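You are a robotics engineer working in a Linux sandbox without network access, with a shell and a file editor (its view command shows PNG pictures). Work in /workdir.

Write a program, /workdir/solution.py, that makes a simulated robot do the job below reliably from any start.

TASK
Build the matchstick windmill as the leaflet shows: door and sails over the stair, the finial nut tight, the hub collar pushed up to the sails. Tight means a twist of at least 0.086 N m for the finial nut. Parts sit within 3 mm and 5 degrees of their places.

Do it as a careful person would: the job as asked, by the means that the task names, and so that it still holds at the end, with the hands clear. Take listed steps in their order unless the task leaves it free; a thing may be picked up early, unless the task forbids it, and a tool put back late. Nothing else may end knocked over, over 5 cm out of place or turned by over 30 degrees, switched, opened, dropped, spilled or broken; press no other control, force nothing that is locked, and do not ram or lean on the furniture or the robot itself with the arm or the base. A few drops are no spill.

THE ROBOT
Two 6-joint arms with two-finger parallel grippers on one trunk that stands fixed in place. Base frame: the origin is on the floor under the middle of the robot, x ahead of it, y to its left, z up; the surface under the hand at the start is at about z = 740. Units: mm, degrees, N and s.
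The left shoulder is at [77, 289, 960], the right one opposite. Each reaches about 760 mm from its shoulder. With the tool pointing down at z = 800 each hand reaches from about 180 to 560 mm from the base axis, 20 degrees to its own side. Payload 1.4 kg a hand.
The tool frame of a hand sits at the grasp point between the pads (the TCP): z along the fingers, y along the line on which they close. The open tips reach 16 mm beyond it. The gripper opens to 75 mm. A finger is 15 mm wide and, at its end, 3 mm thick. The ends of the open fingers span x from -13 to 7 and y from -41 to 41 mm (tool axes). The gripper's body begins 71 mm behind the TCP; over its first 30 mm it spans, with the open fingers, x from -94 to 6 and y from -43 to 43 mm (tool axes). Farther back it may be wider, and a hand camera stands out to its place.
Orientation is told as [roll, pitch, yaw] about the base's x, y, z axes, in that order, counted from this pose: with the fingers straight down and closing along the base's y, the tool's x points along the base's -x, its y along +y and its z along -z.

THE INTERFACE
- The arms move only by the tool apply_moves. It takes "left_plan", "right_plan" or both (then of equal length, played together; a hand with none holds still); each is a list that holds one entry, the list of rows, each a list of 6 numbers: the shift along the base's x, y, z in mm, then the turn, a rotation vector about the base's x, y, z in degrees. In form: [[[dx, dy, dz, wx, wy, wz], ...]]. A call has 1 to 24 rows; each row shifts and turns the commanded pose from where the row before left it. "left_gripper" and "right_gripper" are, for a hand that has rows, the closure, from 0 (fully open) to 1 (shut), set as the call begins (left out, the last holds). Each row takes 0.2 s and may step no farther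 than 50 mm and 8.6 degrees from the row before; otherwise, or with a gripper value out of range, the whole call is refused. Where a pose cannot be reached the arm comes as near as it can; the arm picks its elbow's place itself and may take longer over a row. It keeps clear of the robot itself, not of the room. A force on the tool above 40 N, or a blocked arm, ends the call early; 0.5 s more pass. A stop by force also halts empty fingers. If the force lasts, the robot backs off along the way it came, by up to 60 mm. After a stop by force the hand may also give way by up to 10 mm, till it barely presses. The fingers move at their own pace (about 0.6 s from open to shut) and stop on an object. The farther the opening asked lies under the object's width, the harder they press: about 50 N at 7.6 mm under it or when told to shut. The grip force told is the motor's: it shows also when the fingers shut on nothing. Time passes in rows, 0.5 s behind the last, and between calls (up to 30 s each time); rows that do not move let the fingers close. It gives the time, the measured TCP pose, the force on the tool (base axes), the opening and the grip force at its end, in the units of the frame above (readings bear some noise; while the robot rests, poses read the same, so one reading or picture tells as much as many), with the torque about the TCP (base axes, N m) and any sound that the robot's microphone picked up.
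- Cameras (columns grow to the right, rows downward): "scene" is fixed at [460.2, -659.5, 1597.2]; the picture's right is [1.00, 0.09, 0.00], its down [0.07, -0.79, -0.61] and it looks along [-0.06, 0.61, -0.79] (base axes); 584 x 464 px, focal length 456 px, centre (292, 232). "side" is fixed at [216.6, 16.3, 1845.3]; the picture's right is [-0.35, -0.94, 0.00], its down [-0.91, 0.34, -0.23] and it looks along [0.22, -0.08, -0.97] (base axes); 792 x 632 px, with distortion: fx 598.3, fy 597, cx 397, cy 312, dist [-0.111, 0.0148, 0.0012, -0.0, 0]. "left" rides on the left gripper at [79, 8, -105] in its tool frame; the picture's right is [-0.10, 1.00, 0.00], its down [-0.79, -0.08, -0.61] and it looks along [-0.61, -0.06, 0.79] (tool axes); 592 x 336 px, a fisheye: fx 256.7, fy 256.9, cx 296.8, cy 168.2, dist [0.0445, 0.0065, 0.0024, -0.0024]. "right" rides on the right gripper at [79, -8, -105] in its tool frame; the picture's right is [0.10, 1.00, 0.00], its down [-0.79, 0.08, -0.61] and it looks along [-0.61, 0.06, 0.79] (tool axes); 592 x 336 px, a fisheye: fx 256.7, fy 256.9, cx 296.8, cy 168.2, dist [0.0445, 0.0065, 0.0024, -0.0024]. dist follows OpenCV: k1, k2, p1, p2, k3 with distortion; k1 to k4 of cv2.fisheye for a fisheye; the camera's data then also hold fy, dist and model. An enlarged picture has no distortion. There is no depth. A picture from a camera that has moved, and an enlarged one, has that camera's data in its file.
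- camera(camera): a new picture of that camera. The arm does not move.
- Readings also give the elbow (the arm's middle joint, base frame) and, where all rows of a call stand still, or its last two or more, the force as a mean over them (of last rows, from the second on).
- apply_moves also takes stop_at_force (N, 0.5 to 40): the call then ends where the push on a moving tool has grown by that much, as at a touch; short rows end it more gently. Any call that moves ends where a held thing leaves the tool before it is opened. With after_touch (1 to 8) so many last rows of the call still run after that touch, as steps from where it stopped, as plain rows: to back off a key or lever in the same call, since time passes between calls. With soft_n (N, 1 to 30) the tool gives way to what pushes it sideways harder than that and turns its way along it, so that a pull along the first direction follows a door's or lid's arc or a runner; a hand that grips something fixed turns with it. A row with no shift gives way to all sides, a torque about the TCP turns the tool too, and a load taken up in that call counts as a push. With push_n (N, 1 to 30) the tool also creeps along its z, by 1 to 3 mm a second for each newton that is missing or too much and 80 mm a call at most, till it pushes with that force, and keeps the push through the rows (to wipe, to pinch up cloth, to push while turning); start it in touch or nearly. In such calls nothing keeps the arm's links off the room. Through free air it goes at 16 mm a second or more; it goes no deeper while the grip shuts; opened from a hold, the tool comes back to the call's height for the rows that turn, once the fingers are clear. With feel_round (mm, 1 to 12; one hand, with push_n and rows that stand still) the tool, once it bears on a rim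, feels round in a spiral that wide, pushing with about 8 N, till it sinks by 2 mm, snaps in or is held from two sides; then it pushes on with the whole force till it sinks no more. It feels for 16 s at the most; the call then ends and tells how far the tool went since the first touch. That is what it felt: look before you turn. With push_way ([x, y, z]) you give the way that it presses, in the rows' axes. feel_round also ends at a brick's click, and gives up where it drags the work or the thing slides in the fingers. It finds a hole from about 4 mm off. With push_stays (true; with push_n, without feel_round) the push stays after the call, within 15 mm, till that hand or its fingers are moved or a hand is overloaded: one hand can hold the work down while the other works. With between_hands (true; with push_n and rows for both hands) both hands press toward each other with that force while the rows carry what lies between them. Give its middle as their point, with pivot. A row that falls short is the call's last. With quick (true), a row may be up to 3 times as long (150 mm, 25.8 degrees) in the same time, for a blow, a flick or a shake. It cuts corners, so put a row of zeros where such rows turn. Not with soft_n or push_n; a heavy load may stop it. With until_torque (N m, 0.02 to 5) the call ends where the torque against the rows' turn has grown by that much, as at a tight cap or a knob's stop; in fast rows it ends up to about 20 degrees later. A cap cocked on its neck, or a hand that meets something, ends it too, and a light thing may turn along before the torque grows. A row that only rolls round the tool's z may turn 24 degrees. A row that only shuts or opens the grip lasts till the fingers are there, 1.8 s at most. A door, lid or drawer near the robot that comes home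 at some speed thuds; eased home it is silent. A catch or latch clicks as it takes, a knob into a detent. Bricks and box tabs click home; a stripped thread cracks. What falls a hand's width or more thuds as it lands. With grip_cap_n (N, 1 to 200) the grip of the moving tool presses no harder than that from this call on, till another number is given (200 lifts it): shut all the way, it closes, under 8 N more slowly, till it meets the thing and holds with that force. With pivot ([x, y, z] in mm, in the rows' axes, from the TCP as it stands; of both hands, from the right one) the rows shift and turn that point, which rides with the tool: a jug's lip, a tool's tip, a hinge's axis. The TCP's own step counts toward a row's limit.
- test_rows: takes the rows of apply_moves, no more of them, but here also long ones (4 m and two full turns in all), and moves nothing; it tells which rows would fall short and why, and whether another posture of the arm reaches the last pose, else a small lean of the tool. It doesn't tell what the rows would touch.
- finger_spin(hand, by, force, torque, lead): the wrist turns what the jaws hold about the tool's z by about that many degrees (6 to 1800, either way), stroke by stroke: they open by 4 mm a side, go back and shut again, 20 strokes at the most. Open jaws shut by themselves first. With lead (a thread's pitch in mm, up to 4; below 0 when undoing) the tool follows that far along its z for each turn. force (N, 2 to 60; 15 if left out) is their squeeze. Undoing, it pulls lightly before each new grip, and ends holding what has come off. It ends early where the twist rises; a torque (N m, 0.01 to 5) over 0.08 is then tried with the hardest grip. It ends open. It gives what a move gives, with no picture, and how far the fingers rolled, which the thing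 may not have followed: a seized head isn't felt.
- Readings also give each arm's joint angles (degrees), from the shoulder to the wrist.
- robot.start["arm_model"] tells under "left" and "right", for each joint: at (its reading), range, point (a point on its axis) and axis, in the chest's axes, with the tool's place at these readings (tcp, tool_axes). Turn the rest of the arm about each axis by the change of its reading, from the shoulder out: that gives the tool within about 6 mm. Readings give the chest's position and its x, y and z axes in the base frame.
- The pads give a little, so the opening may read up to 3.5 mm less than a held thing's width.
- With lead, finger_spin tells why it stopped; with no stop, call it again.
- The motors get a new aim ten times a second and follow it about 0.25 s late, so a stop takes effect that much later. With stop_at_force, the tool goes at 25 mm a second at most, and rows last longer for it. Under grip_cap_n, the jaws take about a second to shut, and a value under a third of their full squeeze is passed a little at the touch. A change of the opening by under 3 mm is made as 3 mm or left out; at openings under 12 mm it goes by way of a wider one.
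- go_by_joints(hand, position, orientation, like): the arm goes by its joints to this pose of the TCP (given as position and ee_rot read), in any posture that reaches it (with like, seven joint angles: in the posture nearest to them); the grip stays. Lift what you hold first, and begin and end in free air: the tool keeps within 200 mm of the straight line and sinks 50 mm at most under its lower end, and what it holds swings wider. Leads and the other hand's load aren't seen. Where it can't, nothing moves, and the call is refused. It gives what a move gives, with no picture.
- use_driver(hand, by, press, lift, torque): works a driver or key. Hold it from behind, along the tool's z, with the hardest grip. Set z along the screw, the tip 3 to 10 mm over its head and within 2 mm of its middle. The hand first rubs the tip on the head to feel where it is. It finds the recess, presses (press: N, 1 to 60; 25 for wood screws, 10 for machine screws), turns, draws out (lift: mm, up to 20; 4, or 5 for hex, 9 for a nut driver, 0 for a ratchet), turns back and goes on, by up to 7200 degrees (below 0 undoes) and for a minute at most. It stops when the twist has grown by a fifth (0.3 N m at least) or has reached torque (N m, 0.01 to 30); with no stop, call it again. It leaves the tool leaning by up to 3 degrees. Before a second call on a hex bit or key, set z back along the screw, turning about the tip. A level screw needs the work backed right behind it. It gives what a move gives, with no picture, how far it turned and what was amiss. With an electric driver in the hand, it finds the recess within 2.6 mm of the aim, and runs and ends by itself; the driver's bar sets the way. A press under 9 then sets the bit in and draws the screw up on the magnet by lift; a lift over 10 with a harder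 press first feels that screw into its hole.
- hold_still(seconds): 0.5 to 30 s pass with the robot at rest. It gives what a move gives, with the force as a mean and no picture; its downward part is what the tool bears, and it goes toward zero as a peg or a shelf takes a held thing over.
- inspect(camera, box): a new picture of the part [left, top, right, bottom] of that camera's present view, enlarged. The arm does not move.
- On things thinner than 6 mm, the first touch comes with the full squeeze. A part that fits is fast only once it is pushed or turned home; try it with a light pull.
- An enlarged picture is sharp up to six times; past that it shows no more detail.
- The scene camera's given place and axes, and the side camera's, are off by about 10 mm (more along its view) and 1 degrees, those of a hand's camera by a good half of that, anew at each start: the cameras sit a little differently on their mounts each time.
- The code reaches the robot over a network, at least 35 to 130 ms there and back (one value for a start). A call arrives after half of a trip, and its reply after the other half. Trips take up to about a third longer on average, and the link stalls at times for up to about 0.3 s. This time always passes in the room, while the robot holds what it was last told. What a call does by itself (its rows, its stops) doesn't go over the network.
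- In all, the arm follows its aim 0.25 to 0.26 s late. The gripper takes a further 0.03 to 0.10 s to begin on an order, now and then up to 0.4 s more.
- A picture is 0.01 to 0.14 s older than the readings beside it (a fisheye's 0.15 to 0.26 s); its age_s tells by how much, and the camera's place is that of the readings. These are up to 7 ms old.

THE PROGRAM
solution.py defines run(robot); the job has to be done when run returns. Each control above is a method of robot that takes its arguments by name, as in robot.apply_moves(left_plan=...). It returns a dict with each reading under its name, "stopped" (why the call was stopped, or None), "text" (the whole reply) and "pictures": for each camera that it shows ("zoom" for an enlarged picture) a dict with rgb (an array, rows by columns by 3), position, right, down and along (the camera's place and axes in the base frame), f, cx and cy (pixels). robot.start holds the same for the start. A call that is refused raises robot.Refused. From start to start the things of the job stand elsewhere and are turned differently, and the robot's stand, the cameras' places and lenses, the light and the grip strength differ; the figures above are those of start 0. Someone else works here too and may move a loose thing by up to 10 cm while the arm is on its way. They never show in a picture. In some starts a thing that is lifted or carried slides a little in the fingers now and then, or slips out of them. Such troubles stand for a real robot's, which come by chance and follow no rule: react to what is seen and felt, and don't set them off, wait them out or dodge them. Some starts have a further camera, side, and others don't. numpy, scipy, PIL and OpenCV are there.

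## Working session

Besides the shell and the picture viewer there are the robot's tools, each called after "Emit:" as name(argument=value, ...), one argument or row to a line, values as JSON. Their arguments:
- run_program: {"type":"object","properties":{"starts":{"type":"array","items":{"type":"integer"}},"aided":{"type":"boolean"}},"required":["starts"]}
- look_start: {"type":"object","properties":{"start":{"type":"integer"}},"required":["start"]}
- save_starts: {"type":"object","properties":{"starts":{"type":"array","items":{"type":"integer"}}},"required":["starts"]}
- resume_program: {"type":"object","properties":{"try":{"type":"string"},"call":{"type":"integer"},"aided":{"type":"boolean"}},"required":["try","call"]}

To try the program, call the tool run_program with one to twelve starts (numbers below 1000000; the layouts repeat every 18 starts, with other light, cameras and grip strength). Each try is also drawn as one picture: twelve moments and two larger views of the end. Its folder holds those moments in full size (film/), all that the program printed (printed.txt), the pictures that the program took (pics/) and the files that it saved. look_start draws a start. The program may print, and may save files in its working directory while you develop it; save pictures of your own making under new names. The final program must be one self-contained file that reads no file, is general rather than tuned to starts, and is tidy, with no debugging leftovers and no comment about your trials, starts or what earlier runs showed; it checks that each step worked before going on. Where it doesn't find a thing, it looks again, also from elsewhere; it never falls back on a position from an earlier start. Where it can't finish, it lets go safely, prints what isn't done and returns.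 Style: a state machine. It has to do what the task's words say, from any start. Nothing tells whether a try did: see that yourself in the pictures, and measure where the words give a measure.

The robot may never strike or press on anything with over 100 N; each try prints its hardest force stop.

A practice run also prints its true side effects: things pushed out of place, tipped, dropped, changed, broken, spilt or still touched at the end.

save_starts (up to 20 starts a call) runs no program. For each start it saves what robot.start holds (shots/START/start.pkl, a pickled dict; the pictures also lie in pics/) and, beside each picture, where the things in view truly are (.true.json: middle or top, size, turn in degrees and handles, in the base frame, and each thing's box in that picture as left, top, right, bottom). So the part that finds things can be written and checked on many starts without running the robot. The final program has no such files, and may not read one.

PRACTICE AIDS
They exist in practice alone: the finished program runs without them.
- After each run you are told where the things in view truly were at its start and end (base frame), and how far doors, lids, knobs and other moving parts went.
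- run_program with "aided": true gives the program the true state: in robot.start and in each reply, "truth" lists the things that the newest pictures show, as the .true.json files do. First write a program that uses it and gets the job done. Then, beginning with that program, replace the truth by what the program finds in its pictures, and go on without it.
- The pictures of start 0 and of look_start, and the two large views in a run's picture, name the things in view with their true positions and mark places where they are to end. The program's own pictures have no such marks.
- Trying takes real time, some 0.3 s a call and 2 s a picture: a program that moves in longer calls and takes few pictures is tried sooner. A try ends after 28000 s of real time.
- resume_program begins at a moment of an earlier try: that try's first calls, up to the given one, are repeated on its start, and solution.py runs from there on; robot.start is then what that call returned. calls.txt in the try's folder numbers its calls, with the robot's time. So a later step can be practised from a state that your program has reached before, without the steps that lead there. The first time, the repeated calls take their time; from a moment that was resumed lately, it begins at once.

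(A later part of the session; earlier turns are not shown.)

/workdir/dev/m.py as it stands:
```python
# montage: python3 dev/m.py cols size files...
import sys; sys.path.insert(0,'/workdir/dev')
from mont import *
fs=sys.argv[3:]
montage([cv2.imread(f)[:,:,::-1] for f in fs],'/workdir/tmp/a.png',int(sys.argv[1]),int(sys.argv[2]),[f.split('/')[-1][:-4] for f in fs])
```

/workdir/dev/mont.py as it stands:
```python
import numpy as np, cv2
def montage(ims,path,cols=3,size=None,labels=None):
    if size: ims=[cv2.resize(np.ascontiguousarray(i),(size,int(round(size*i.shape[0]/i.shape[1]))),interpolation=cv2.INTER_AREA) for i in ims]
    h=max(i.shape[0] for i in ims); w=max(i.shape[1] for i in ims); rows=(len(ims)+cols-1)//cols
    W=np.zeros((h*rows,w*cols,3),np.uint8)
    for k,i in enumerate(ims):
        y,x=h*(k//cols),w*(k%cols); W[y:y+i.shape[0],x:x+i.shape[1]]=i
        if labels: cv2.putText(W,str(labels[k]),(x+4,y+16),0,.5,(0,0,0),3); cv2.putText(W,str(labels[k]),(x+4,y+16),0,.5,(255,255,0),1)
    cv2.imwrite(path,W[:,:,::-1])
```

```bash
cd /workdir; cat src/l_work.py src/m_screw.py
```

```text
from k_find import *

# ----------------------------------------------------------------------------
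# Handling: taking a part, setting it down, and joining it to the mill
# ----------------------------------------------------------------------------

GRIP_FORCE = 25.0
SEATED = 0.9            # how far a part may fall short of its seat


class Fitter:
    """Takes parts and puts them together."""

    def __init__(self, scene, finder):
        self.scene, self.finder = scene, finder

    def reach_in(self, hand, tool):
        """Goes from the stand-off to a grasp: first into line, then along the fingers."""
        near = tool @ shift(0, 0, -20)
        hand.follow(hand.joints_along(np.vstack([straight(hand.tool, near, 6), straight(near, tool, 4)])))

    def close_on(self, hand, part, width, force=GRIP_FORCE):
        hand.squeeze(force)
        note('closed', hand.opening, width)  #dev
        if not max(width - 4.5, 0.8) < hand.opening < width + 2.5:
            raise Trouble(f"the fingers have not closed on the {part.name} as they should")

    def take(self, part, move):
        """Grips a part and lifts it."""
        scene, hand, grasp = self.scene, move.hand, move.grasp
        skew = inv(part.pose) @ move.source
        scene.park(scene.other(hand))
        scene.travel(hand, move.source @ grasp.tool @ shift(0, 0, -BACK_OFF), move.pick_opening)
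        self.finder.confirm(hand, part)
        tool = part.pose @ skew @ grasp.tool
        self.reach_in(hand, tool)
        missed = gap(np.eye(4), inv(hand.tool) @ tool)
        note('missed', missed)  #dev
        self.close_on(hand, part, grasp.width)
        hand.load = Load(part, grasp, small_motion(missed * [1, 0, 1, 0, 1, 0]) @ inv(grasp.tool))
        part.in_holder, part.sighting = False, None
        hand.glide(shift(LIFT * Z) @ hand.tool)
        self.check_load(hand)

    def check_load(self, hand):
        part = hand.load.part
        centre = apply(hand.tool @ hand.load.pose, part.shape.centre)
        self.finder.sight_load(hand, [self.scene.look(hand, centre, part.shape.radius + 25)])

    def let_go(self, hand, opening):
        part = hand.load.part
        part.pose = hand.tool @ hand.load.pose
        hand.grip(opening)
        hand.load = None
        hand.back_off(BACK_OFF)

    def set_down(self, move):
        """Leaves the held part on the mat."""
        hand, part = move.hand, move.hand.load.part
        self.scene.travel(hand, shift(LIFT * Z) @ move.target @ inv(hand.load.pose))
        self.check_load(hand)
        hand.glide(shift(8 * Z) @ move.target @ inv(hand.load.pose))
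        hand.glide(shift(-1.5 * Z) @ move.target @ inv(hand.load.pose), 3)
        self.let_go(hand, move.leave_opening)
        part.pose = self.finder.settle(part, part.pose[None])[0][0]
        self.finder.confirm(hand, part)

    def get_clear(self, hand):
        """Takes a hand away from what it touches; it keeps a part that it carries."""
        hand.reset()
        if hand.load and hand.opening < max(hand.load.grasp.width - 6, 0.8):
            hand.load.part.pose = hand.tool @ hand.load.pose
            hand.load.part.forget()
            hand.load = None
        if hand.load:
            part, at = hand.load.part, hand.tool @ hand.load.pose
            short, aside = part.miss(at)
            if short < part.depth + 6 and aside < 10:
                hand.glide(part.goal(part.depth + HOVER) @ inv(part.goal(short)) @ hand.tool, 3)
            elif apply(at, part.shape.corners)[:, 2].min() < MAT_HEIGHT + 20:
                hand.glide(shift(LIFT * Z) @ hand.tool)
            return
        if hand.reply[f"{hand.name}_grasp_force"] > 3:
            hand.grip(hand.opening + 14)
        if self.scene.room(hand, hand.tool[None])[0] < 12:
            hand.back_off(30)

    # Joining

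    def views_of_joint(self, hand, part, strained=False):
        at = hand.tool @ hand.load.pose if hand.load else part.pose
        middle = (apply(at, part.shape.centre) + apply(part.goal(), part.mouth)) / 2
        radius = max(part.shape.radius + 25, 55)
        return [self.scene.look(hand, middle, radius, strained), self.scene.look(self.scene.other(hand), middle, radius)]

    def fit_joint(self, part, at, doubt, views, reach):
        """Fits a part and its parent together; gives both fits."""
        parent = part.parent
        play = spread([0.5, 0.5, 0.1], [0.1, 0.1, 0.5]) if parent is self.scene.ground else spread([1, 1, 0.4], [1, 1, 2])
        fits = fit_together([Body(part.shape, at), parent], [doubt, play * (reach / 2.5) ** 2], views,
                            self.scene.standing([part, parent]), reach)
        note('joint', part, at, fits, views)  #dev
        return fits

    def measure(self, hand, strained=False):
        """Finds the held part and its parent from both cameras; tells how far it falls short of its seat.

        Under strain the mill gives way a little, so the parent's pose at rest is kept.
        """
        part, views = hand.load.part, self.views_of_joint(hand, hand.load.part, strained)
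        tool, reach = views[0].tool, 4 if strained else 2.5
        own, parent = self.fit_joint(part, tool @ hand.load.pose, spread(1, 2), views, reach)
        if own.share < 0.5:
            self.finder.sight_load(hand, [copy.copy(view) for view in views])
            own, parent = self.fit_joint(part, views[0].tool @ hand.load.pose, spread(1, 2), views, reach)
        if min(own.share, parent.share) < 0.35:
            raise Trouble(f"the {part.name} and its seat are not seen well")
        hand.load.pose = inv(hand.tool) @ own.pose
        rest, self.rocked = part.parent.pose, gap(part.parent.pose, parent.pose)
        if not strained:
            self.scene.move(part.parent, parent.pose)
        return part.miss(part.parent.pose @ inv(parent.pose) @ own.pose)[0]

    def hold_at(self, hand, short):
        """The tool's pose that holds the part so far short of its seat."""
        return hand.load.part.goal(short) @ inv(hand.load.pose)

    def present(self, move):
        """Brings the held part before its seat and the other camera to watch, and checks how it is held."""
        scene, hand, part = self.scene, move.hand, move.hand.load.part
        hand.load.pose = hand.load.pose @ inv(move.target) @ part.goal()
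        scene.travel(hand, self.hold_at(hand, part.depth + HOVER))
        points = apply(np.array([part.goal(0), part.goal(part.depth + 4)]), part.skin.samples[:10])
        scene.watch(scene.other(hand), points.reshape(-1, 3), [part.parent])
        meant = hand.load.pose
        self.finder.sight_load(hand, self.views_of_joint(hand, part), thorough=True)
        return meant

    def enter(self, hand):
        """Gets the held part's mouth past the tight place."""
        part, random = hand.load.part, np.random.default_rng(0)
        for attempt in range(8):
            hand.glide(self.hold_at(hand, part.depth + 4), 3)
            self.measure(hand)
            way = part.parent.pose[:3, :3] @ part.way
            aside = np.cross(way, random.normal(size=3)) * 0.4 * (attempt > 2)
            hand.peck(apply(hand.load.pose, part.mouth), apply(part.goal(part.gate - 0.3), part.mouth) + aside, way, 4.5)
            short = part.miss(hand.tool @ hand.load.pose)[0]
            note('peck', attempt, short, part.gate, hand.force)  #dev
            if short < part.gate - 1 and self.measure(hand, strained=True) < part.gate - 1.5:
                return
        raise Trouble(f"the {part.name} does not go on")

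    def push_home(self, hand):
        """Slides the held part along to its seat."""
        part, extra = hand.load.part, 0.5
        short = part.miss(hand.tool @ hand.load.pose)[0]
        for _ in range(7):
            level = abs(part.way[2]) < 0.5
            hand.glide(self.hold_at(hand, 0.25 * short if level and short > 9 else -extra - (not level)), 3)
            before, short = short, self.measure(hand, strained=True)
            note('push', short, self.rocked, hand.force)  #dev
            if short < SEATED:
                return
            if norm(self.rocked[:3]) > 5:
                break
            extra += 1.5 * (before - short < 2)
        raise Trouble(f"the {part.name} does not go home")

    def check_seat(self, hand, part):
        """Finds from both cameras how far a part that has been let go falls short of its seat."""
        own, parent = self.fit_joint(part, part.pose, spread(2, 3), self.views_of_joint(hand, part), 3)
        if min(own.share, parent.share) < 0.35:
            raise Trouble(f"the {part.name} is not seen in its seat")
        self.scene.move(part.parent, parent.pose)
        part.pose = own.pose
        short, aside = part.miss(part.pose)
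        note('seat', part, short, aside)  #dev
        if aside > 3:
            raise Trouble(f"the {part.name} sits beside its seat")
        return short
from l_work import *

# ----------------------------------------------------------------------------
# The finial nut, and the twist that tightening it leaves in the tower
# ----------------------------------------------------------------------------

TIGHT = 0.17            # the torque at which the hand stops, in N m, well over what is asked
NUT_WIDTH, NUT_OPENING = 17.8, 36.0


def nut_tool(base, heading, lean):
    """The tool's poses that grip the upright nut from some headings."""
    rot = tool_axes(heading, lean)
    return pose(rot, base + 2 * turn(Z, heading)[..., 0] + (3 + 6 * np.sin(lean)) * Z - FINGER[0][0] * rot[..., 2])


class Screwer(Fitter):
    """Also screws the nut on."""

    def swing(self, hand, centre, angle, **options):
        """Turns the tool about an upright axis."""
        angles = np.linspace(0, angle, int(abs(angle) / (3 * DEG)) + 2)[1:]
        hand.follow(hand.joints_along(np.array([about(centre, turn(Z, a)) @ hand.tool for a in angles])), **options)

    def start_thread(self, hand):
        """Turns the held nut, which rests on its screw, into the thread."""
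        nut = hand.load.part
        for _ in range(3):
            at = hand.tool @ hand.load.pose
            upright = aligning(at[:3, 2], nut.parent.pose[:3, 2]) @ at[:3, :3]
            tool = pose(upright, nut.goal(min(nut.miss(at)[0], 6.5) - 2)[:3, 3]) @ inv(hand.load.pose)
            turns = [about(nut.goal()[:3, 3], turn(Z, a)) for a in np.linspace(0, nut.twist / 3, 9)[1:]]
            hand.follow(hand.joints_along(np.array(turns) @ tool))

    def stroke(self, nut):
        """The hand, lean and headings for the longest stroke that the arms can make round the nut."""
        headings, options = np.radians(np.arange(170, -171, -4.0)), []
        for hand, lean in itertools.product(self.scene.hands, np.radians([25, 32, 40, 48, 56])):
            tools = nut_tool(nut.pose[:3, 3], headings, lean)
            q = hand.model.joints(tools, rounds=0)
            free = (slack(q) > 8) & (q[:, 2] > 55 * DEG)
            if free.any():
                free[free] = self.scene.room(hand, tools[free], NUT_OPENING, [nut, nut.parent], 8) > 0
            for run in np.split(np.arange(len(free)), np.flatnonzero(np.diff(free)) + 1):
                if free[run[0]] and len(run) > 5:
                    spare = max(len(run) - 27, 0)
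                    run = run[spare // 2:][:27]
                    stretch = max(85 - q[run, 2].mean() / DEG, 0)
                    options.append((len(run) - abs(lean / DEG - 36) / 4 - stretch / 4, hand, lean, headings[run]))
        if not options:
            raise NoWay("no hand can turn the finial nut")
        return max(options, key=lambda option: option[0])[1:]

    def watch_nut(self, watcher, nut):
        """Follows the nut and the mill from the watching camera; tells how far the nut has yet to go."""
        views = [self.scene.look(watcher, nut.parent.pose[:3, 3] + 25 * Z, 75)]
        own, parent = self.fit_joint(nut, nut.pose, spread(1.5, 1), views, 4)
        if min(own.share, parent.share) < 0.35:
            raise Trouble("the finial nut is not seen on its screw")
        self.scene.move(nut.parent, parent.pose)
        short = nut.miss(own.pose)[0]
        nut.pose = nut.goal(short)
        return short

    def twist(self, hand, nut, lean, headings, force, torque):
        """One stroke; tells whether the nut withstood the torque."""
        self.close_on(hand, nut, NUT_WIDTH, force)
        try:
            hand.follow(hand.joints_along(nut_tool(nut.pose[:3, 3], headings[1:], lean)), until_torque=torque)
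            withstood = False
        except Stopped as stop:
            withstood = "torque" in str(stop)
            hand.reset()
        note('stroke', force, withstood, hand.reply[f"{hand.name}_moment"])  #dev
        hand.grip(NUT_OPENING)
        reached = np.arctan2(hand.tool[1, 2], hand.tool[0, 2])
        back = np.linspace(reached, headings[0], int(abs(headings[0] - reached) / (7 * DEG)) + 2)[1:]
        hand.follow(hand.joints_along(nut_tool(nut.pose[:3, 3], back, lean)))
        return withstood

    def screw_down(self, nut):
        """Turns the nut down its thread, stroke by stroke, and tightens it."""
        scene, (hand, lean, headings) = self.scene, self.stroke(nut)
        watcher, first = scene.other(hand), nut_tool(nut.pose[:3, 3], headings[0], lean)
        note('strokes', hand.name, lean / DEG, headings[0] / DEG, headings[-1] / DEG)  #dev
        scene.park(watcher)
        scene.travel(hand, first @ shift(0, 0, -30), NUT_OPENING)
        sweep = nut_tool(nut.pose[:3, 3], headings[::4], lean)
        scene.watch(watcher, apply(nut.pose, nut.skin.samples[:12]), [nut], sweep)
        scene.look(hand, nut.centre, 60)
        shorts = [self.watch_nut(watcher, nut)]
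        hand.glide(nut_tool(nut.pose[:3, 3], headings[0], lean), 4)
        while True:
            withstood = any(self.twist(hand, nut, lean, headings, 12, 0.1) for _ in range(3))
            shorts.append(self.watch_nut(watcher, nut))
            note('nut', shorts[-1], withstood)  #dev
            if shorts[-1] < 1 and withstood:
                break
            if len(shorts) > 6 and shorts[-1] > shorts[-7] - 0.8:
                raise Trouble("the finial nut does not run down its thread")
        held = [False]
        while not all(held[-2:]):
            if len(held) > 8:
                raise Trouble("the finial nut does not get tight")
            held.append(self.twist(hand, nut, lean, headings, GRIP_FORCE, TIGHT))
        hand.back_off(30)

    # The whole mill

    def survey_mill(self, hands, strained=False):
        """Fits all built parts from where some hands are; gives the parts that are not seen in their places."""
        scene, built = self.scene, [part for part in self.scene.parts if part.built]
        top = max(part.centre[2] + part.shape.radius for part in built)
        middle = np.r_[scene.ground.pose[:2, 3], (top + MAT_HEIGHT) / 2]
        views = [scene.look(hand, middle, (top - MAT_HEIGHT) / 2 + 25, strained and hand is hands[0]) for hand in hands]
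        fits = fit_together(built, [spread([2, 2, 0.7], [1, 1, 4])] * len(built), views, scene.standing(built), 4)
        note('mill', built, fits, views)  #dev
        for part, fit in zip(built, fits):
            if fit.share > 0.3:
                part.pose = fit.pose
        return [part for part, fit in zip(built, fits) if fit.share <= 0.3]

    def face_mill(self):
        """Puts both cameras where they see the whole mill."""
        scene, built = self.scene, [part for part in self.scene.parts if part.built]
        points = np.array([part.centre for part in built] + [scene.ground.pose[:3, 3]])
        for hand in scene.hands:
            scene.park(hand)
        for hand in scene.hands:
            tools, sights = scene.viewpoints(hand, points.mean(0), (300, 360, 420))
            wanted = turn(Z, -hand.side * 50 * DEG) @ (0.87, 0, -0.5)
            scene.go_to_best(hand, tools, 4 * norm(unit(sights) - wanted) + norm(sights) / 300, points, built)

    def next_twist(self, tower):
        """The turn of the tower's top that takes its lowest part that is turned too far toward its place."""
        yaws = np.array([gap(part.place(), part.pose)[5] for part in tower])
        note('yaws', yaws / DEG)  #dev
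        wrong = np.abs(yaws) > np.radians([3.3] * (len(tower) - 1) + [1.1])
        return -yaws[wrong.argmax()] if wrong.any() else 0.0

    def straighten(self, tower, handle):
        """Turns the tower's parts back into line. Each joint has some play, and the upper ones give first."""
        scene, yaw = self.scene, gap(tower[-1].place(), tower[-1].pose)[5]
        for k, part in enumerate(tower[:-1]):
            if abs(gap(part.place(), part.pose)[5] - yaw) > 6 * DEG * (len(tower) - 1 - k):
                part.pose = about(part.pose[:3, 3], turn(Z, yaw * (k + 1) / len(tower))) @ part.place()
        self.face_mill()
        self.survey_mill(scene.hands)
        if not self.next_twist(tower):
            return
        axis, yaw = tower[-1].pose[:3, 3], gap(tower[-1].place(), tower[-1].pose)[5]
        motions = [about(axis, turn(Z, -share * yaw - beyond * np.sign(yaw) * DEG))
                   for share, beyond in ((0.5, 0), (1, 0), (1, min(abs(yaw) / DEG, 10)))]
        move = Planner(scene, handle).in_place(motions)
        hand, watcher = move.hand, scene.other(move.hand)
        scene.park(watcher)
        scene.travel(hand, handle.pose @ move.grasp.tool @ shift(0, 0, -BACK_OFF), move.pick_opening)
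        scene.watch(watcher, np.array([part.centre for part in tower]), tower,
                    [motion @ handle.pose @ move.grasp.tool for motion in motions])
        self.survey_mill([hand, watcher])
        self.reach_in(hand, handle.pose @ move.grasp.tool)
        self.close_on(hand, handle, move.grasp.width, 12)
        held = inv(hand.tool) @ handle.pose
        for _ in range(14):
            angle = np.clip(self.next_twist(tower), -7 * DEG, 7 * DEG)
            if not angle:
                break
            hand.glide(about(axis, turn(Z, angle)) @ pose(handle.pose[:3, :3], axis + handle.seat[:3, 3]) @ inv(held), 3)
            scene.move(tower[-1], about(axis, turn(Z, angle)) @ tower[-1].pose)
            self.survey_mill([hand, watcher], strained=True)
        hand.grip(move.leave_opening)
        hand.back_off(BACK_OFF)
        self.survey_mill([hand, watcher])
```

```bash
cd /workdir; cat src/n_job.py dev/exp.py dev/ed.py
```

```text
from m_screw import *

# ----------------------------------------------------------------------------
# The job, as a state machine: each state does one step and gives the next state
# ----------------------------------------------------------------------------

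SETBACKS_ALLOWED = 9    # for each part


class Job:
    def __init__(self, robot):
        self.scene = Scene(robot)
        self.parts = self.scene.parts = make_parts(self.scene.ground)
        self.finder = Finder(self.scene)
        self.worker = Screwer(self.scene, self.finder)
        named = {part.name: part for part in self.parts}
        self.roof, self.nut = named["roof"], named["finial nut"]
        self.tower = self.parts[self.parts.index(named["door tier"]):self.parts.index(self.roof)]
        self.part, self.move, self.shunned = None, None, []
        self.done, self.setbacks = set(), collections.Counter()

    def run(self, state=None):
        state = state or self.choose
        while state:
            note('state', self, state)  #dev
            try:
                state = state()
            except (Trouble, self.scene.robot.Refused) as trouble:
                print(f"setback: {trouble}")
                note('trouble', trouble)  #dev
                self.setbacks[self.part] += 1
                if state == self.give_up:
                    break
                state = self.recover if self.setbacks[self.part] <= SETBACKS_ALLOWED else self.give_up
        self.report()

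    def choose(self):
        """Picks the first step that is not done."""
        for hand in self.scene.hands:
            if hand.load:
                return self.plan
        for step in ("calibrate", "survey"):
            if step not in self.done:
                return getattr(self, step)
        for part in self.parts:
            if part is not self.part:
                self.shunned = [] if not part.built else self.shunned
            if not part.built:
                self.part = part
                return self.locate
            for step in ("tighten", "straighten") if part is self.nut else ():
                if step not in self.done:
                    return getattr(self, step)
        return self.inspect

    def calibrate(self):
        for hand in self.scene.hands:
            if len(hand.model.sightings) < 3:
                self.scene.calibrate(hand)
            self.scene.park(hand)
        self.done.add("calibrate")
        return self.choose

    def survey(self):
        self.finder.survey()
        for part in self.parts:
            if part.pose is None:
                with contextlib.suppress(NotFound):
                    self.finder.search(part, swings=[40 * DEG])
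        self.scene.keep_out = [self.scene.surroundings]
        self.done.add("survey")
        return self.choose

    def locate(self):
        if self.part.pose is None:
            self.finder.search(self.part)
        self.finder.examine(self.part)
        return self.plan

    def plan(self):
        planner = Planner(self.scene, self.part, self.shunned)
        self.move = planner.to_seat()
        note('plan', planner, self.move)  #dev
        if not self.move.hand.load:
            return self.take
        return self.present if self.move.final else self.set_down

    def take(self):
        self.worker.take(self.part, self.move)
        return self.plan

    def set_down(self):
        self.worker.set_down(self.move)
        return self.plan

    def present(self):
        hand = self.move.hand
        meant = self.worker.present(self.move)
        mm, degrees = self.part.apart(meant, hand.load.pose)
        return self.join if mm < 3 and degrees < 8 else self.plan

    def join(self):
        hand, part = self.move.hand, self.part
        self.worker.enter(hand)
        if part is self.nut:
            self.worker.start_thread(hand)
        else:
            self.worker.push_home(hand)
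        self.worker.let_go(hand, self.move.leave_opening)
        return self.check_seat

    def check_seat(self):
        part = self.part
        part.pose = part.squared(part.pose)
        short = self.worker.check_seat(self.move.hand, part)
        if short > (part.gate - 1.5 if part is self.nut else 1.5):
            raise Trouble(f"the {part.name} is {short:.1f} mm short of its seat")
        part.built = True
        return self.choose

    def tighten(self):
        self.worker.screw_down(self.nut)
        self.done.add("tighten")
        return self.choose

    def straighten(self):
        self.worker.straighten(self.tower, self.roof)
        self.done.add("straighten")
        return self.choose

    def inspect(self):
        self.worker.face_mill()
        self.worker.survey_mill(self.scene.hands)
        self.done.add("inspect")
        return self.finish

    def recover(self):
        """Gets the hands clear after a setback."""
        if self.move:
            self.shunned.append((self.move.hand, self.move.grasp))
        for hand in self.scene.hands:
            self.worker.get_clear(hand)
        return self.choose

    def give_up(self):
        for hand in self.scene.hands:
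            self.worker.get_clear(hand)
            if hand.load:
                self.worker.set_down(Planner(self.scene, hand.load.part).to_mat())
        return self.finish

    def finish(self):
        for hand in self.scene.hands:
            self.scene.park(hand)

    def report(self):
        undone = [f"the {part.name} is not on" for part in self.parts if not part.built]
        undone += ["the finial nut is not tight"] * ("tighten" not in self.done)
        print("not done: " + "; ".join(undone) if undone else "the windmill is built")


def run(robot):
    Job(robot).run()
import sys,os,pickle,time,re,builtins,traceback; sys.path[:0]=['/workdir/src','/workdir/dev']
from n_job import *
import truth as TR
np.set_printoptions(precision=1, suppress=True, linewidth=170)
def fmt(g): return '[%.1f %.1f %.1f|%.1f %.1f %.1f]'%(*g[:3],*(g[3:]/DEG))
KNOWN=re.compile(r'^(t:|left_|right_|chest |(left|right) joints allow)')
class G: rec=None; log=None; job=None; t0=time.time(); stop=None; pics=True; last=None; ev=[]
def w(*a):
    if G.log is None: G.log=open('log.txt','w',buffering=1) if '/runs/' in os.getcwd() else sys.stdout
    print(G.rec.n if G.rec else '',*a,file=G.log)
class Rec:
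    def __init__(s,robot,n=0): s.robot=robot; s.n=n; s.start=robot.start; s.Refused=robot.Refused; G.rec=s
    def __getattr__(s,name):
        f=getattr(s.robot,name)
        def call(**k):
            r=f(**k); s.n+=1; s.last=r
            x=[l for l in r['text'].split('\n') if l.strip() and not KNOWN.match(l)]
            if name not in('inspect','camera') and (x or r['stopped']): w('  <%s> %s'%(name,' '.join(x)[:170]))
            return r
        return call
def overlay(view,bodies,others,name):
    if not G.pics or not G.rec: return
    im=view.rgb.copy(); e=Edges(view,bodies,list(others)+view.screens)
    for u in view.project(e.points): cv2.circle(im,tuple((u*8).round().astype(int)),5,(0,255,255),-1,cv2.LINE_AA,3)
    os.makedirs('o',exist_ok=True); cv2.imwrite('o/%04d_%s.jpg'%(G.rec.n,name),im[::-1,::-1,::-1],[1,80])
def cams(V): return 'cam '+' '.join('%.2f/%d'%(v.fit.share,v.fit.count) for v in V)
class Done(Exception): pass
def save(job,tag):
    S=job.scene; P=job.parts
    H=[{k:v for k,v in h.__dict__.items() if k not in('robot','load','lens','reply')} for h in S.hands]
    L=[h.load and (P.index(h.load.part),h.load.grasp,h.load.pose) for h in S.hands]
    R=[{k:v for k,v in h.reply.items() if k!='pictures'} for h in S.hands]; m=job.move
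    d=dict(H=H,L=L,R=R,lens=[h.lens for h in S.hands],board=S.board.pose,ground=S.ground.pose,P=[(p.pose,p.built,p.in_holder,p.last_place) for p in P],done=job.done,n=G.rec.n,part=job.part and P.index(job.part),
           move=m and (S.hands.index(m.hand),m.grasp,(m.pick_opening,m.leave_opening),m.source,m.target,m.final))
    os.makedirs('ck',exist_ok=True)
    if not os.path.exists('ck/lens.pkl'): pickle.dump(d['lens'],open('ck/lens.pkl','wb'))
    del d['lens']; pickle.dump(d,open('ck/%04d_%s.pkl'%(G.rec.n,tag),'wb'))
class Fake:
    Refused=KeyError
    def __init__(s): s.start=pickle.load(open('/workdir/shots/0/start.pkl','rb'))
def load(run,n,robot=None):
    import glob; f=sorted(glob.glob(f'/workdir/runs/{run}/ck/{n:04d}_*.pkl'),key=os.path.getmtime)[0]; d=pickle.load(open(f,'rb')); lens=pickle.load(open(f'/workdir/runs/{run}/ck/lens.pkl','rb'))
    job=Job(Fake()); S=job.scene; P=job.parts; rec=robot and Rec(robot,d['n']); S.robot=rec or S.robot; G.job=job
    for h,x,l,r,le in zip(S.hands,d['H'],d['L'],d['R'],lens):
        h.__dict__.update(x); h.robot=rec; h.reply=r; h.lens=le; h.load=l and Load(P[l[0]],l[1],l[2])
    S.set_board(d['board']); S.ground.pose=d['ground']; job.done=d['done']; job.part=None if d['part'] is None else P[d['part']]
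    if 'survey' in job.done: S.keep_out=[S.surroundings]
    for p,x in zip(P,d['P']): p.pose,p.built,p.in_holder,p.last_place=x
    m=d['move']; job.move=m and Move(S.hands[m[0]],*m[1:])
    return job,getattr(job,f.split('_')[-1][:-4].replace('-','_'))
def note(kind,*a):
    S=G.job and G.job.scene
    if kind=='state':
        job,st=a; G.job=job; n=st.__name__
        if n!='choose':
            w('==',n,job.part.name if job.part else '','%.0fs'%(time.time()-G.t0)); G.last=n
            if G.rec: save(job,n.replace('_','-'))
        if G.stop and G.stop(job,n): raise Done
    elif kind=='trouble':
        tb=traceback.extract_tb(a[0].__traceback__); w('!!',a[0],'<'.join(t.name for t in tb[::-1][:5])); G.ev.append('%d %s: %s'%(G.rec.n,G.last,str(a[0])[:70]))
    elif kind=='seen':
        p,s=a; w(' seen',p.name,(p.centre-S.board.pose[:3,3]) if S else '','up',p.pose[2,:3].round(2).tolist(),'s%.2f c%.1f lead %.1f n%d'%(s.share,s.colour,s.lead,len(s.evidence)))
        if S: overlay(s.evidence[0].view,[p],S.bodies([p]),'seen_'+p.name[:4])
    elif kind=='confirm':
        p,s=a; w(' confirm',fmt(gap(p.pose,s.pose)),'s%.2f c%.1f'%(s.share,s.colour),cams([s.evidence[0].view])); overlay(s.evidence[0].view,[Body(p.shape,s.pose)],S.bodies([p]),'confirm_'+p.name[:4])
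    elif kind=='load':
        p,s,at,n=a; w(' load',fmt(gap(at,s.pose)),'s%.2f c%.1f n%d'%(s.share,s.colour,n),cams([e.view for e in s.evidence]))
        for k,e in enumerate(s.evidence): overlay(e.view,[Body(p.shape,s.pose)],S.bodies([p]),'load%d_'%k+p.name[:4])
    elif kind=='joint':
        p,at,(f,g),V=a; w(' joint own',fmt(gap(at,f.pose)),'%.2f'%f.share,'par',fmt(gap(p.parent.pose,g.pose)),'%.2f'%g.share,cams(V))
        for k,v in enumerate(V): overlay(v,[Body(p.shape,f.pose),Body(p.parent.shape,g.pose)],S.standing([p,p.parent]),'joint%d_'%k+p.name[:4])
    elif kind=='mill':
        B,F,V=a; w(' mill',' '.join('%s %.1f/%.1f(%.1f)'%(p.name[:3],norm(apply(p.place(),p.shape.centre)-apply(f.pose,p.shape.centre)),p.apart(p.place(),f.pose)[1],f.share) for p,f in zip(B,F)),cams(V))
        for k,v in enumerate(V): overlay(v,[Body(p.shape,f.pose) for p,f in zip(B,F)],S.standing(B),'mill%d'%k)
    elif kind=='plan':
        pl,m=a; T=m.target@m.grasp.tool; w(' plan',''.join('LR'[h] for _,h,_ in pl.legs),'cost %.1f'%pl.cost,'w',m.grasp.width,'open',m.pick_opening,m.leave_opening,'lean %.0f'%(np.arccos(-T[2,2])/DEG),'q',(m.hand.model.joints(T)/DEG).round())
    elif kind=='missed': w(' missed',fmt(a[0]))
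    elif kind=='push': w(' push %.1f rocked'%a[0],fmt(a[1]),a[2])
    elif kind=='seat': w(' seat %.1f aside %.1f abs'%a[1:],fmt(gap(a[0].place(),a[0].pose)))
    else: w(' '+kind,*[round(float(x),1) if isinstance(x,(float,np.floating)) else x for x in a])
builtins.note=note
def start_no(): return int(re.search(r'start(\d+)',os.getcwd()).group(1))
def seed(S,i):
    T=TR.things(i); B=TR.board_of(T); Q=TR.poses(T,B,S.parts); off=S.board.pose@inv(shift(*B,752))
    for p in S.parts: p.pose=off@Q[p.name] if p.name in Q else None
def drive(robot,resume=None,stop=None,before=None):
    G.stop=stop
    try:
        if resume: job,state=load(*resume,robot)
        else: job=Job(Rec(robot)); state=None
        G.job=job
        if before: state=before(job) or state
        job.run(state)
    except Done: print('stopped at',G.last,job.part and job.part.name)
    except Exception: t=traceback.format_exc(); w(t); print(''.join(t.splitlines(True)[-5:]))
    print('calls',G.rec.n,'%.0fs'%(time.time()-G.t0))
def sub(f,a,b,c=1):
    f='/workdir/'+f; s=open(f).read(); assert a in s,(f,a[:60]); open(f,'w').write(s.replace(a,b,c))
def between(f,a,b,new):
    f='/workdir/'+f; s=open(f).read(); i=s.index(a); j=s.index(b,i+1) if b else len(s); open(f,'w').write(s[:i]+new+s[j:])
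```

```bash
cd /workdir; sed -n '/^375 ==/,$p' runs/037_start8/log.txt | cut -c1-190 | head -70; ls runs/037_start8/o | tail -30 | tr '\n' ' '
```

```text
375 == locate roof 626s
375 == plan roof 626s
375  plan R cost 10.9 w 44 open 60 60 lean 50 q [ 47.  45.  60.  38. 122.  41.]
375 == take roof 626s
379  confirm [1.1 0.8 0.1|0.0 -0.1 -0.7] s0.72 c1.7 cam 0.89/8
380  missed [1.4 -0.7 -0.0|0.1 -0.1 0.3]
381  closed 43.7 44
383  load [-0.7 -0.4 0.3|0.0 -0.3 0.1] s1.00 c2.3 n1 cam 0.76/25
383 == plan roof 639s
383  plan R cost 7.6 w 44 open None 60 lean 49 q [ 47.  45.  58.  40. 122.  41.]
383 == present roof 639s
391  load [-1.1 -0.1 0.7|0.3 -0.6 0.3] s0.99 c2.2 n1 cam 0.00/0 0.84/38
391 == join roof 655s
394  joint own [0.3 -1.1 0.5|-0.1 0.2 0.1] 1.00 par [-0.4 1.3 -0.3|-0.2 -0.1 0.1] 0.84 cam 0.00/0 0.83/34
406  peck 0 24.2 22.5 [-0.4 -0.3  3. ]
409  joint own [-0.3 -0.1 -0.9|-0.1 -0.3 -0.4] 1.00 par [0.0 0.7 0.1|0.1 -0.1 0.4] 0.65 cam 0.00/0 0.83/49
417  peck 1 21.7 22.5 [-4.7 -5.6  0.7]
420  joint own [-0.5 0.4 -0.3|-0.0 0.1 0.3] 0.99 par [-0.1 0.1 -0.0|-0.2 -0.2 -0.3] 0.59 cam 0.00/0 0.67/35
435  peck 2 11.1 22.5 [-3.4 -3.5 -1.3]
437  joint own [-1.2 0.3 -0.4|-0.5 0.2 0.1] 0.97 par [-0.5 -0.4 -0.4|-0.2 0.0 -0.2] 0.80 cam 0.00/0 0.64/56
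440  joint own [-0.2 0.5 0.2|0.4 -0.5 -0.1] 0.89 par [-1.2 0.2 -0.5|-0.1 0.1 -0.0] 0.93 cam 0.00/0 0.66/81
440  push 0.6 rocked [-1.2 0.2 -0.5|-0.1 0.1 -0.0] [4.  4.6 3.1]
442 == check_seat roof 724s
445  joint own [-1.8 -0.8 -0.2|-0.5 0.3 -0.3] 0.89 par [0.8 -0.5 -0.2|-0.0 0.2 -0.4] 0.57 cam 0.00/0 0.67/83
445  seat 0.1 aside 3.3 abs [-3.4 0.6 -0.8|-0.3 -0.4 -0.5]
445 !! the roof sits beside its seat check_seat<check_seat<run
445 == recover roof 727s
447 == locate roof 728s
447 == plan roof 728s
447  plan L cost 3.3 w 44 open 60 60 lean 40 q [ 30.  25.  89.  31. 106.  24.]
447 == take roof 728s
452  confirm [5.1 -1.4 0.0|0.0 0.1 -0.1] s0.94 c2.2 cam 0.00/0
452 !! the roof is not where it was confirm<take<take<run
452 == recover roof 736s
454 == locate roof 737s
506  seen roof [ -6.5 540.   -0.9] up [-0.0, 0.0, 1.0] s0.48 c2.3 lead 1.4 n1
509 Traceback (most recent call last):
  File "/workdir/dev/exp.py", line 93, in drive
    job.run(state)
    ~~~~~~~^^^^^^^
  File "/workdir/src/n_job.py", line 27, in run
    state = state()
  File "/workdir/src/n_job.py", line 77, in locate
    self.finder.examine(self.part)
    ~~~~~~~~~~~~~~~~~~~^^^^^^^^^^^
  File "/workdir/src/k_find.py", line 300, in examine
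    sighting = self.identify(part, [new] + part.sighting.evidence[:4] * stayed, part.centre)
                                           ~~~~~~~~~~~~~~~~~~~~~~~~~~~^~~~~~~~
TypeError: can't multiply sequence by non-int of type 'numpy.bool'

0350_confirm_head.jpg 0354_load0_head.jpg 0360_load0_head.jpg 0360_load1_head.jpg 0363_joint0_head.jpg 0363_joint1_head.jpg 0368_joint0_head.jpg 0368_joint1_head.jpg 0371_joint0_head.jpg 0371_joint1_head.jpg 0375_joint0_head.jpg 0375_joint1_head.jpg 0379_confirm_roof.jpg 0383_load0_roof.jpg 0391_load0_roof.jpg 0391_load1_roof.jpg 0394_joint0_roof.jpg 0394_joint1_roof.jpg 0409_joint0_roof.jpg 0409_joint1_roof.jpg 0420_joint0_roof.jpg 0420_joint1_roof.jpg 0437_joint0_roof.jpg 0437_joint1_roof.jpg 0440_joint0_roof.jpg 0440_joint1_roof.jpg 0445_joint0_roof.jpg 0445_joint1_roof.jpg 0452_confirm_roof.jpg 0506_seen_roof.jpg 
```

```bash
cd /workdir/runs/037_start8/o; python3 /workdir/dev/m.py 3 450 0394_joint0_roof.jpg 0394_joint1_roof.jpg 0440_joint0_roof.jpg 0445_joint0_roof.jpg 0445_joint1_roof.jpg 0452_confirm_roof.jpg; ls ../pics | tail -3; ls ../pics | wc -l
```

```text
554_zoom.png
557_zoom.json
557_zoom.png
390
```

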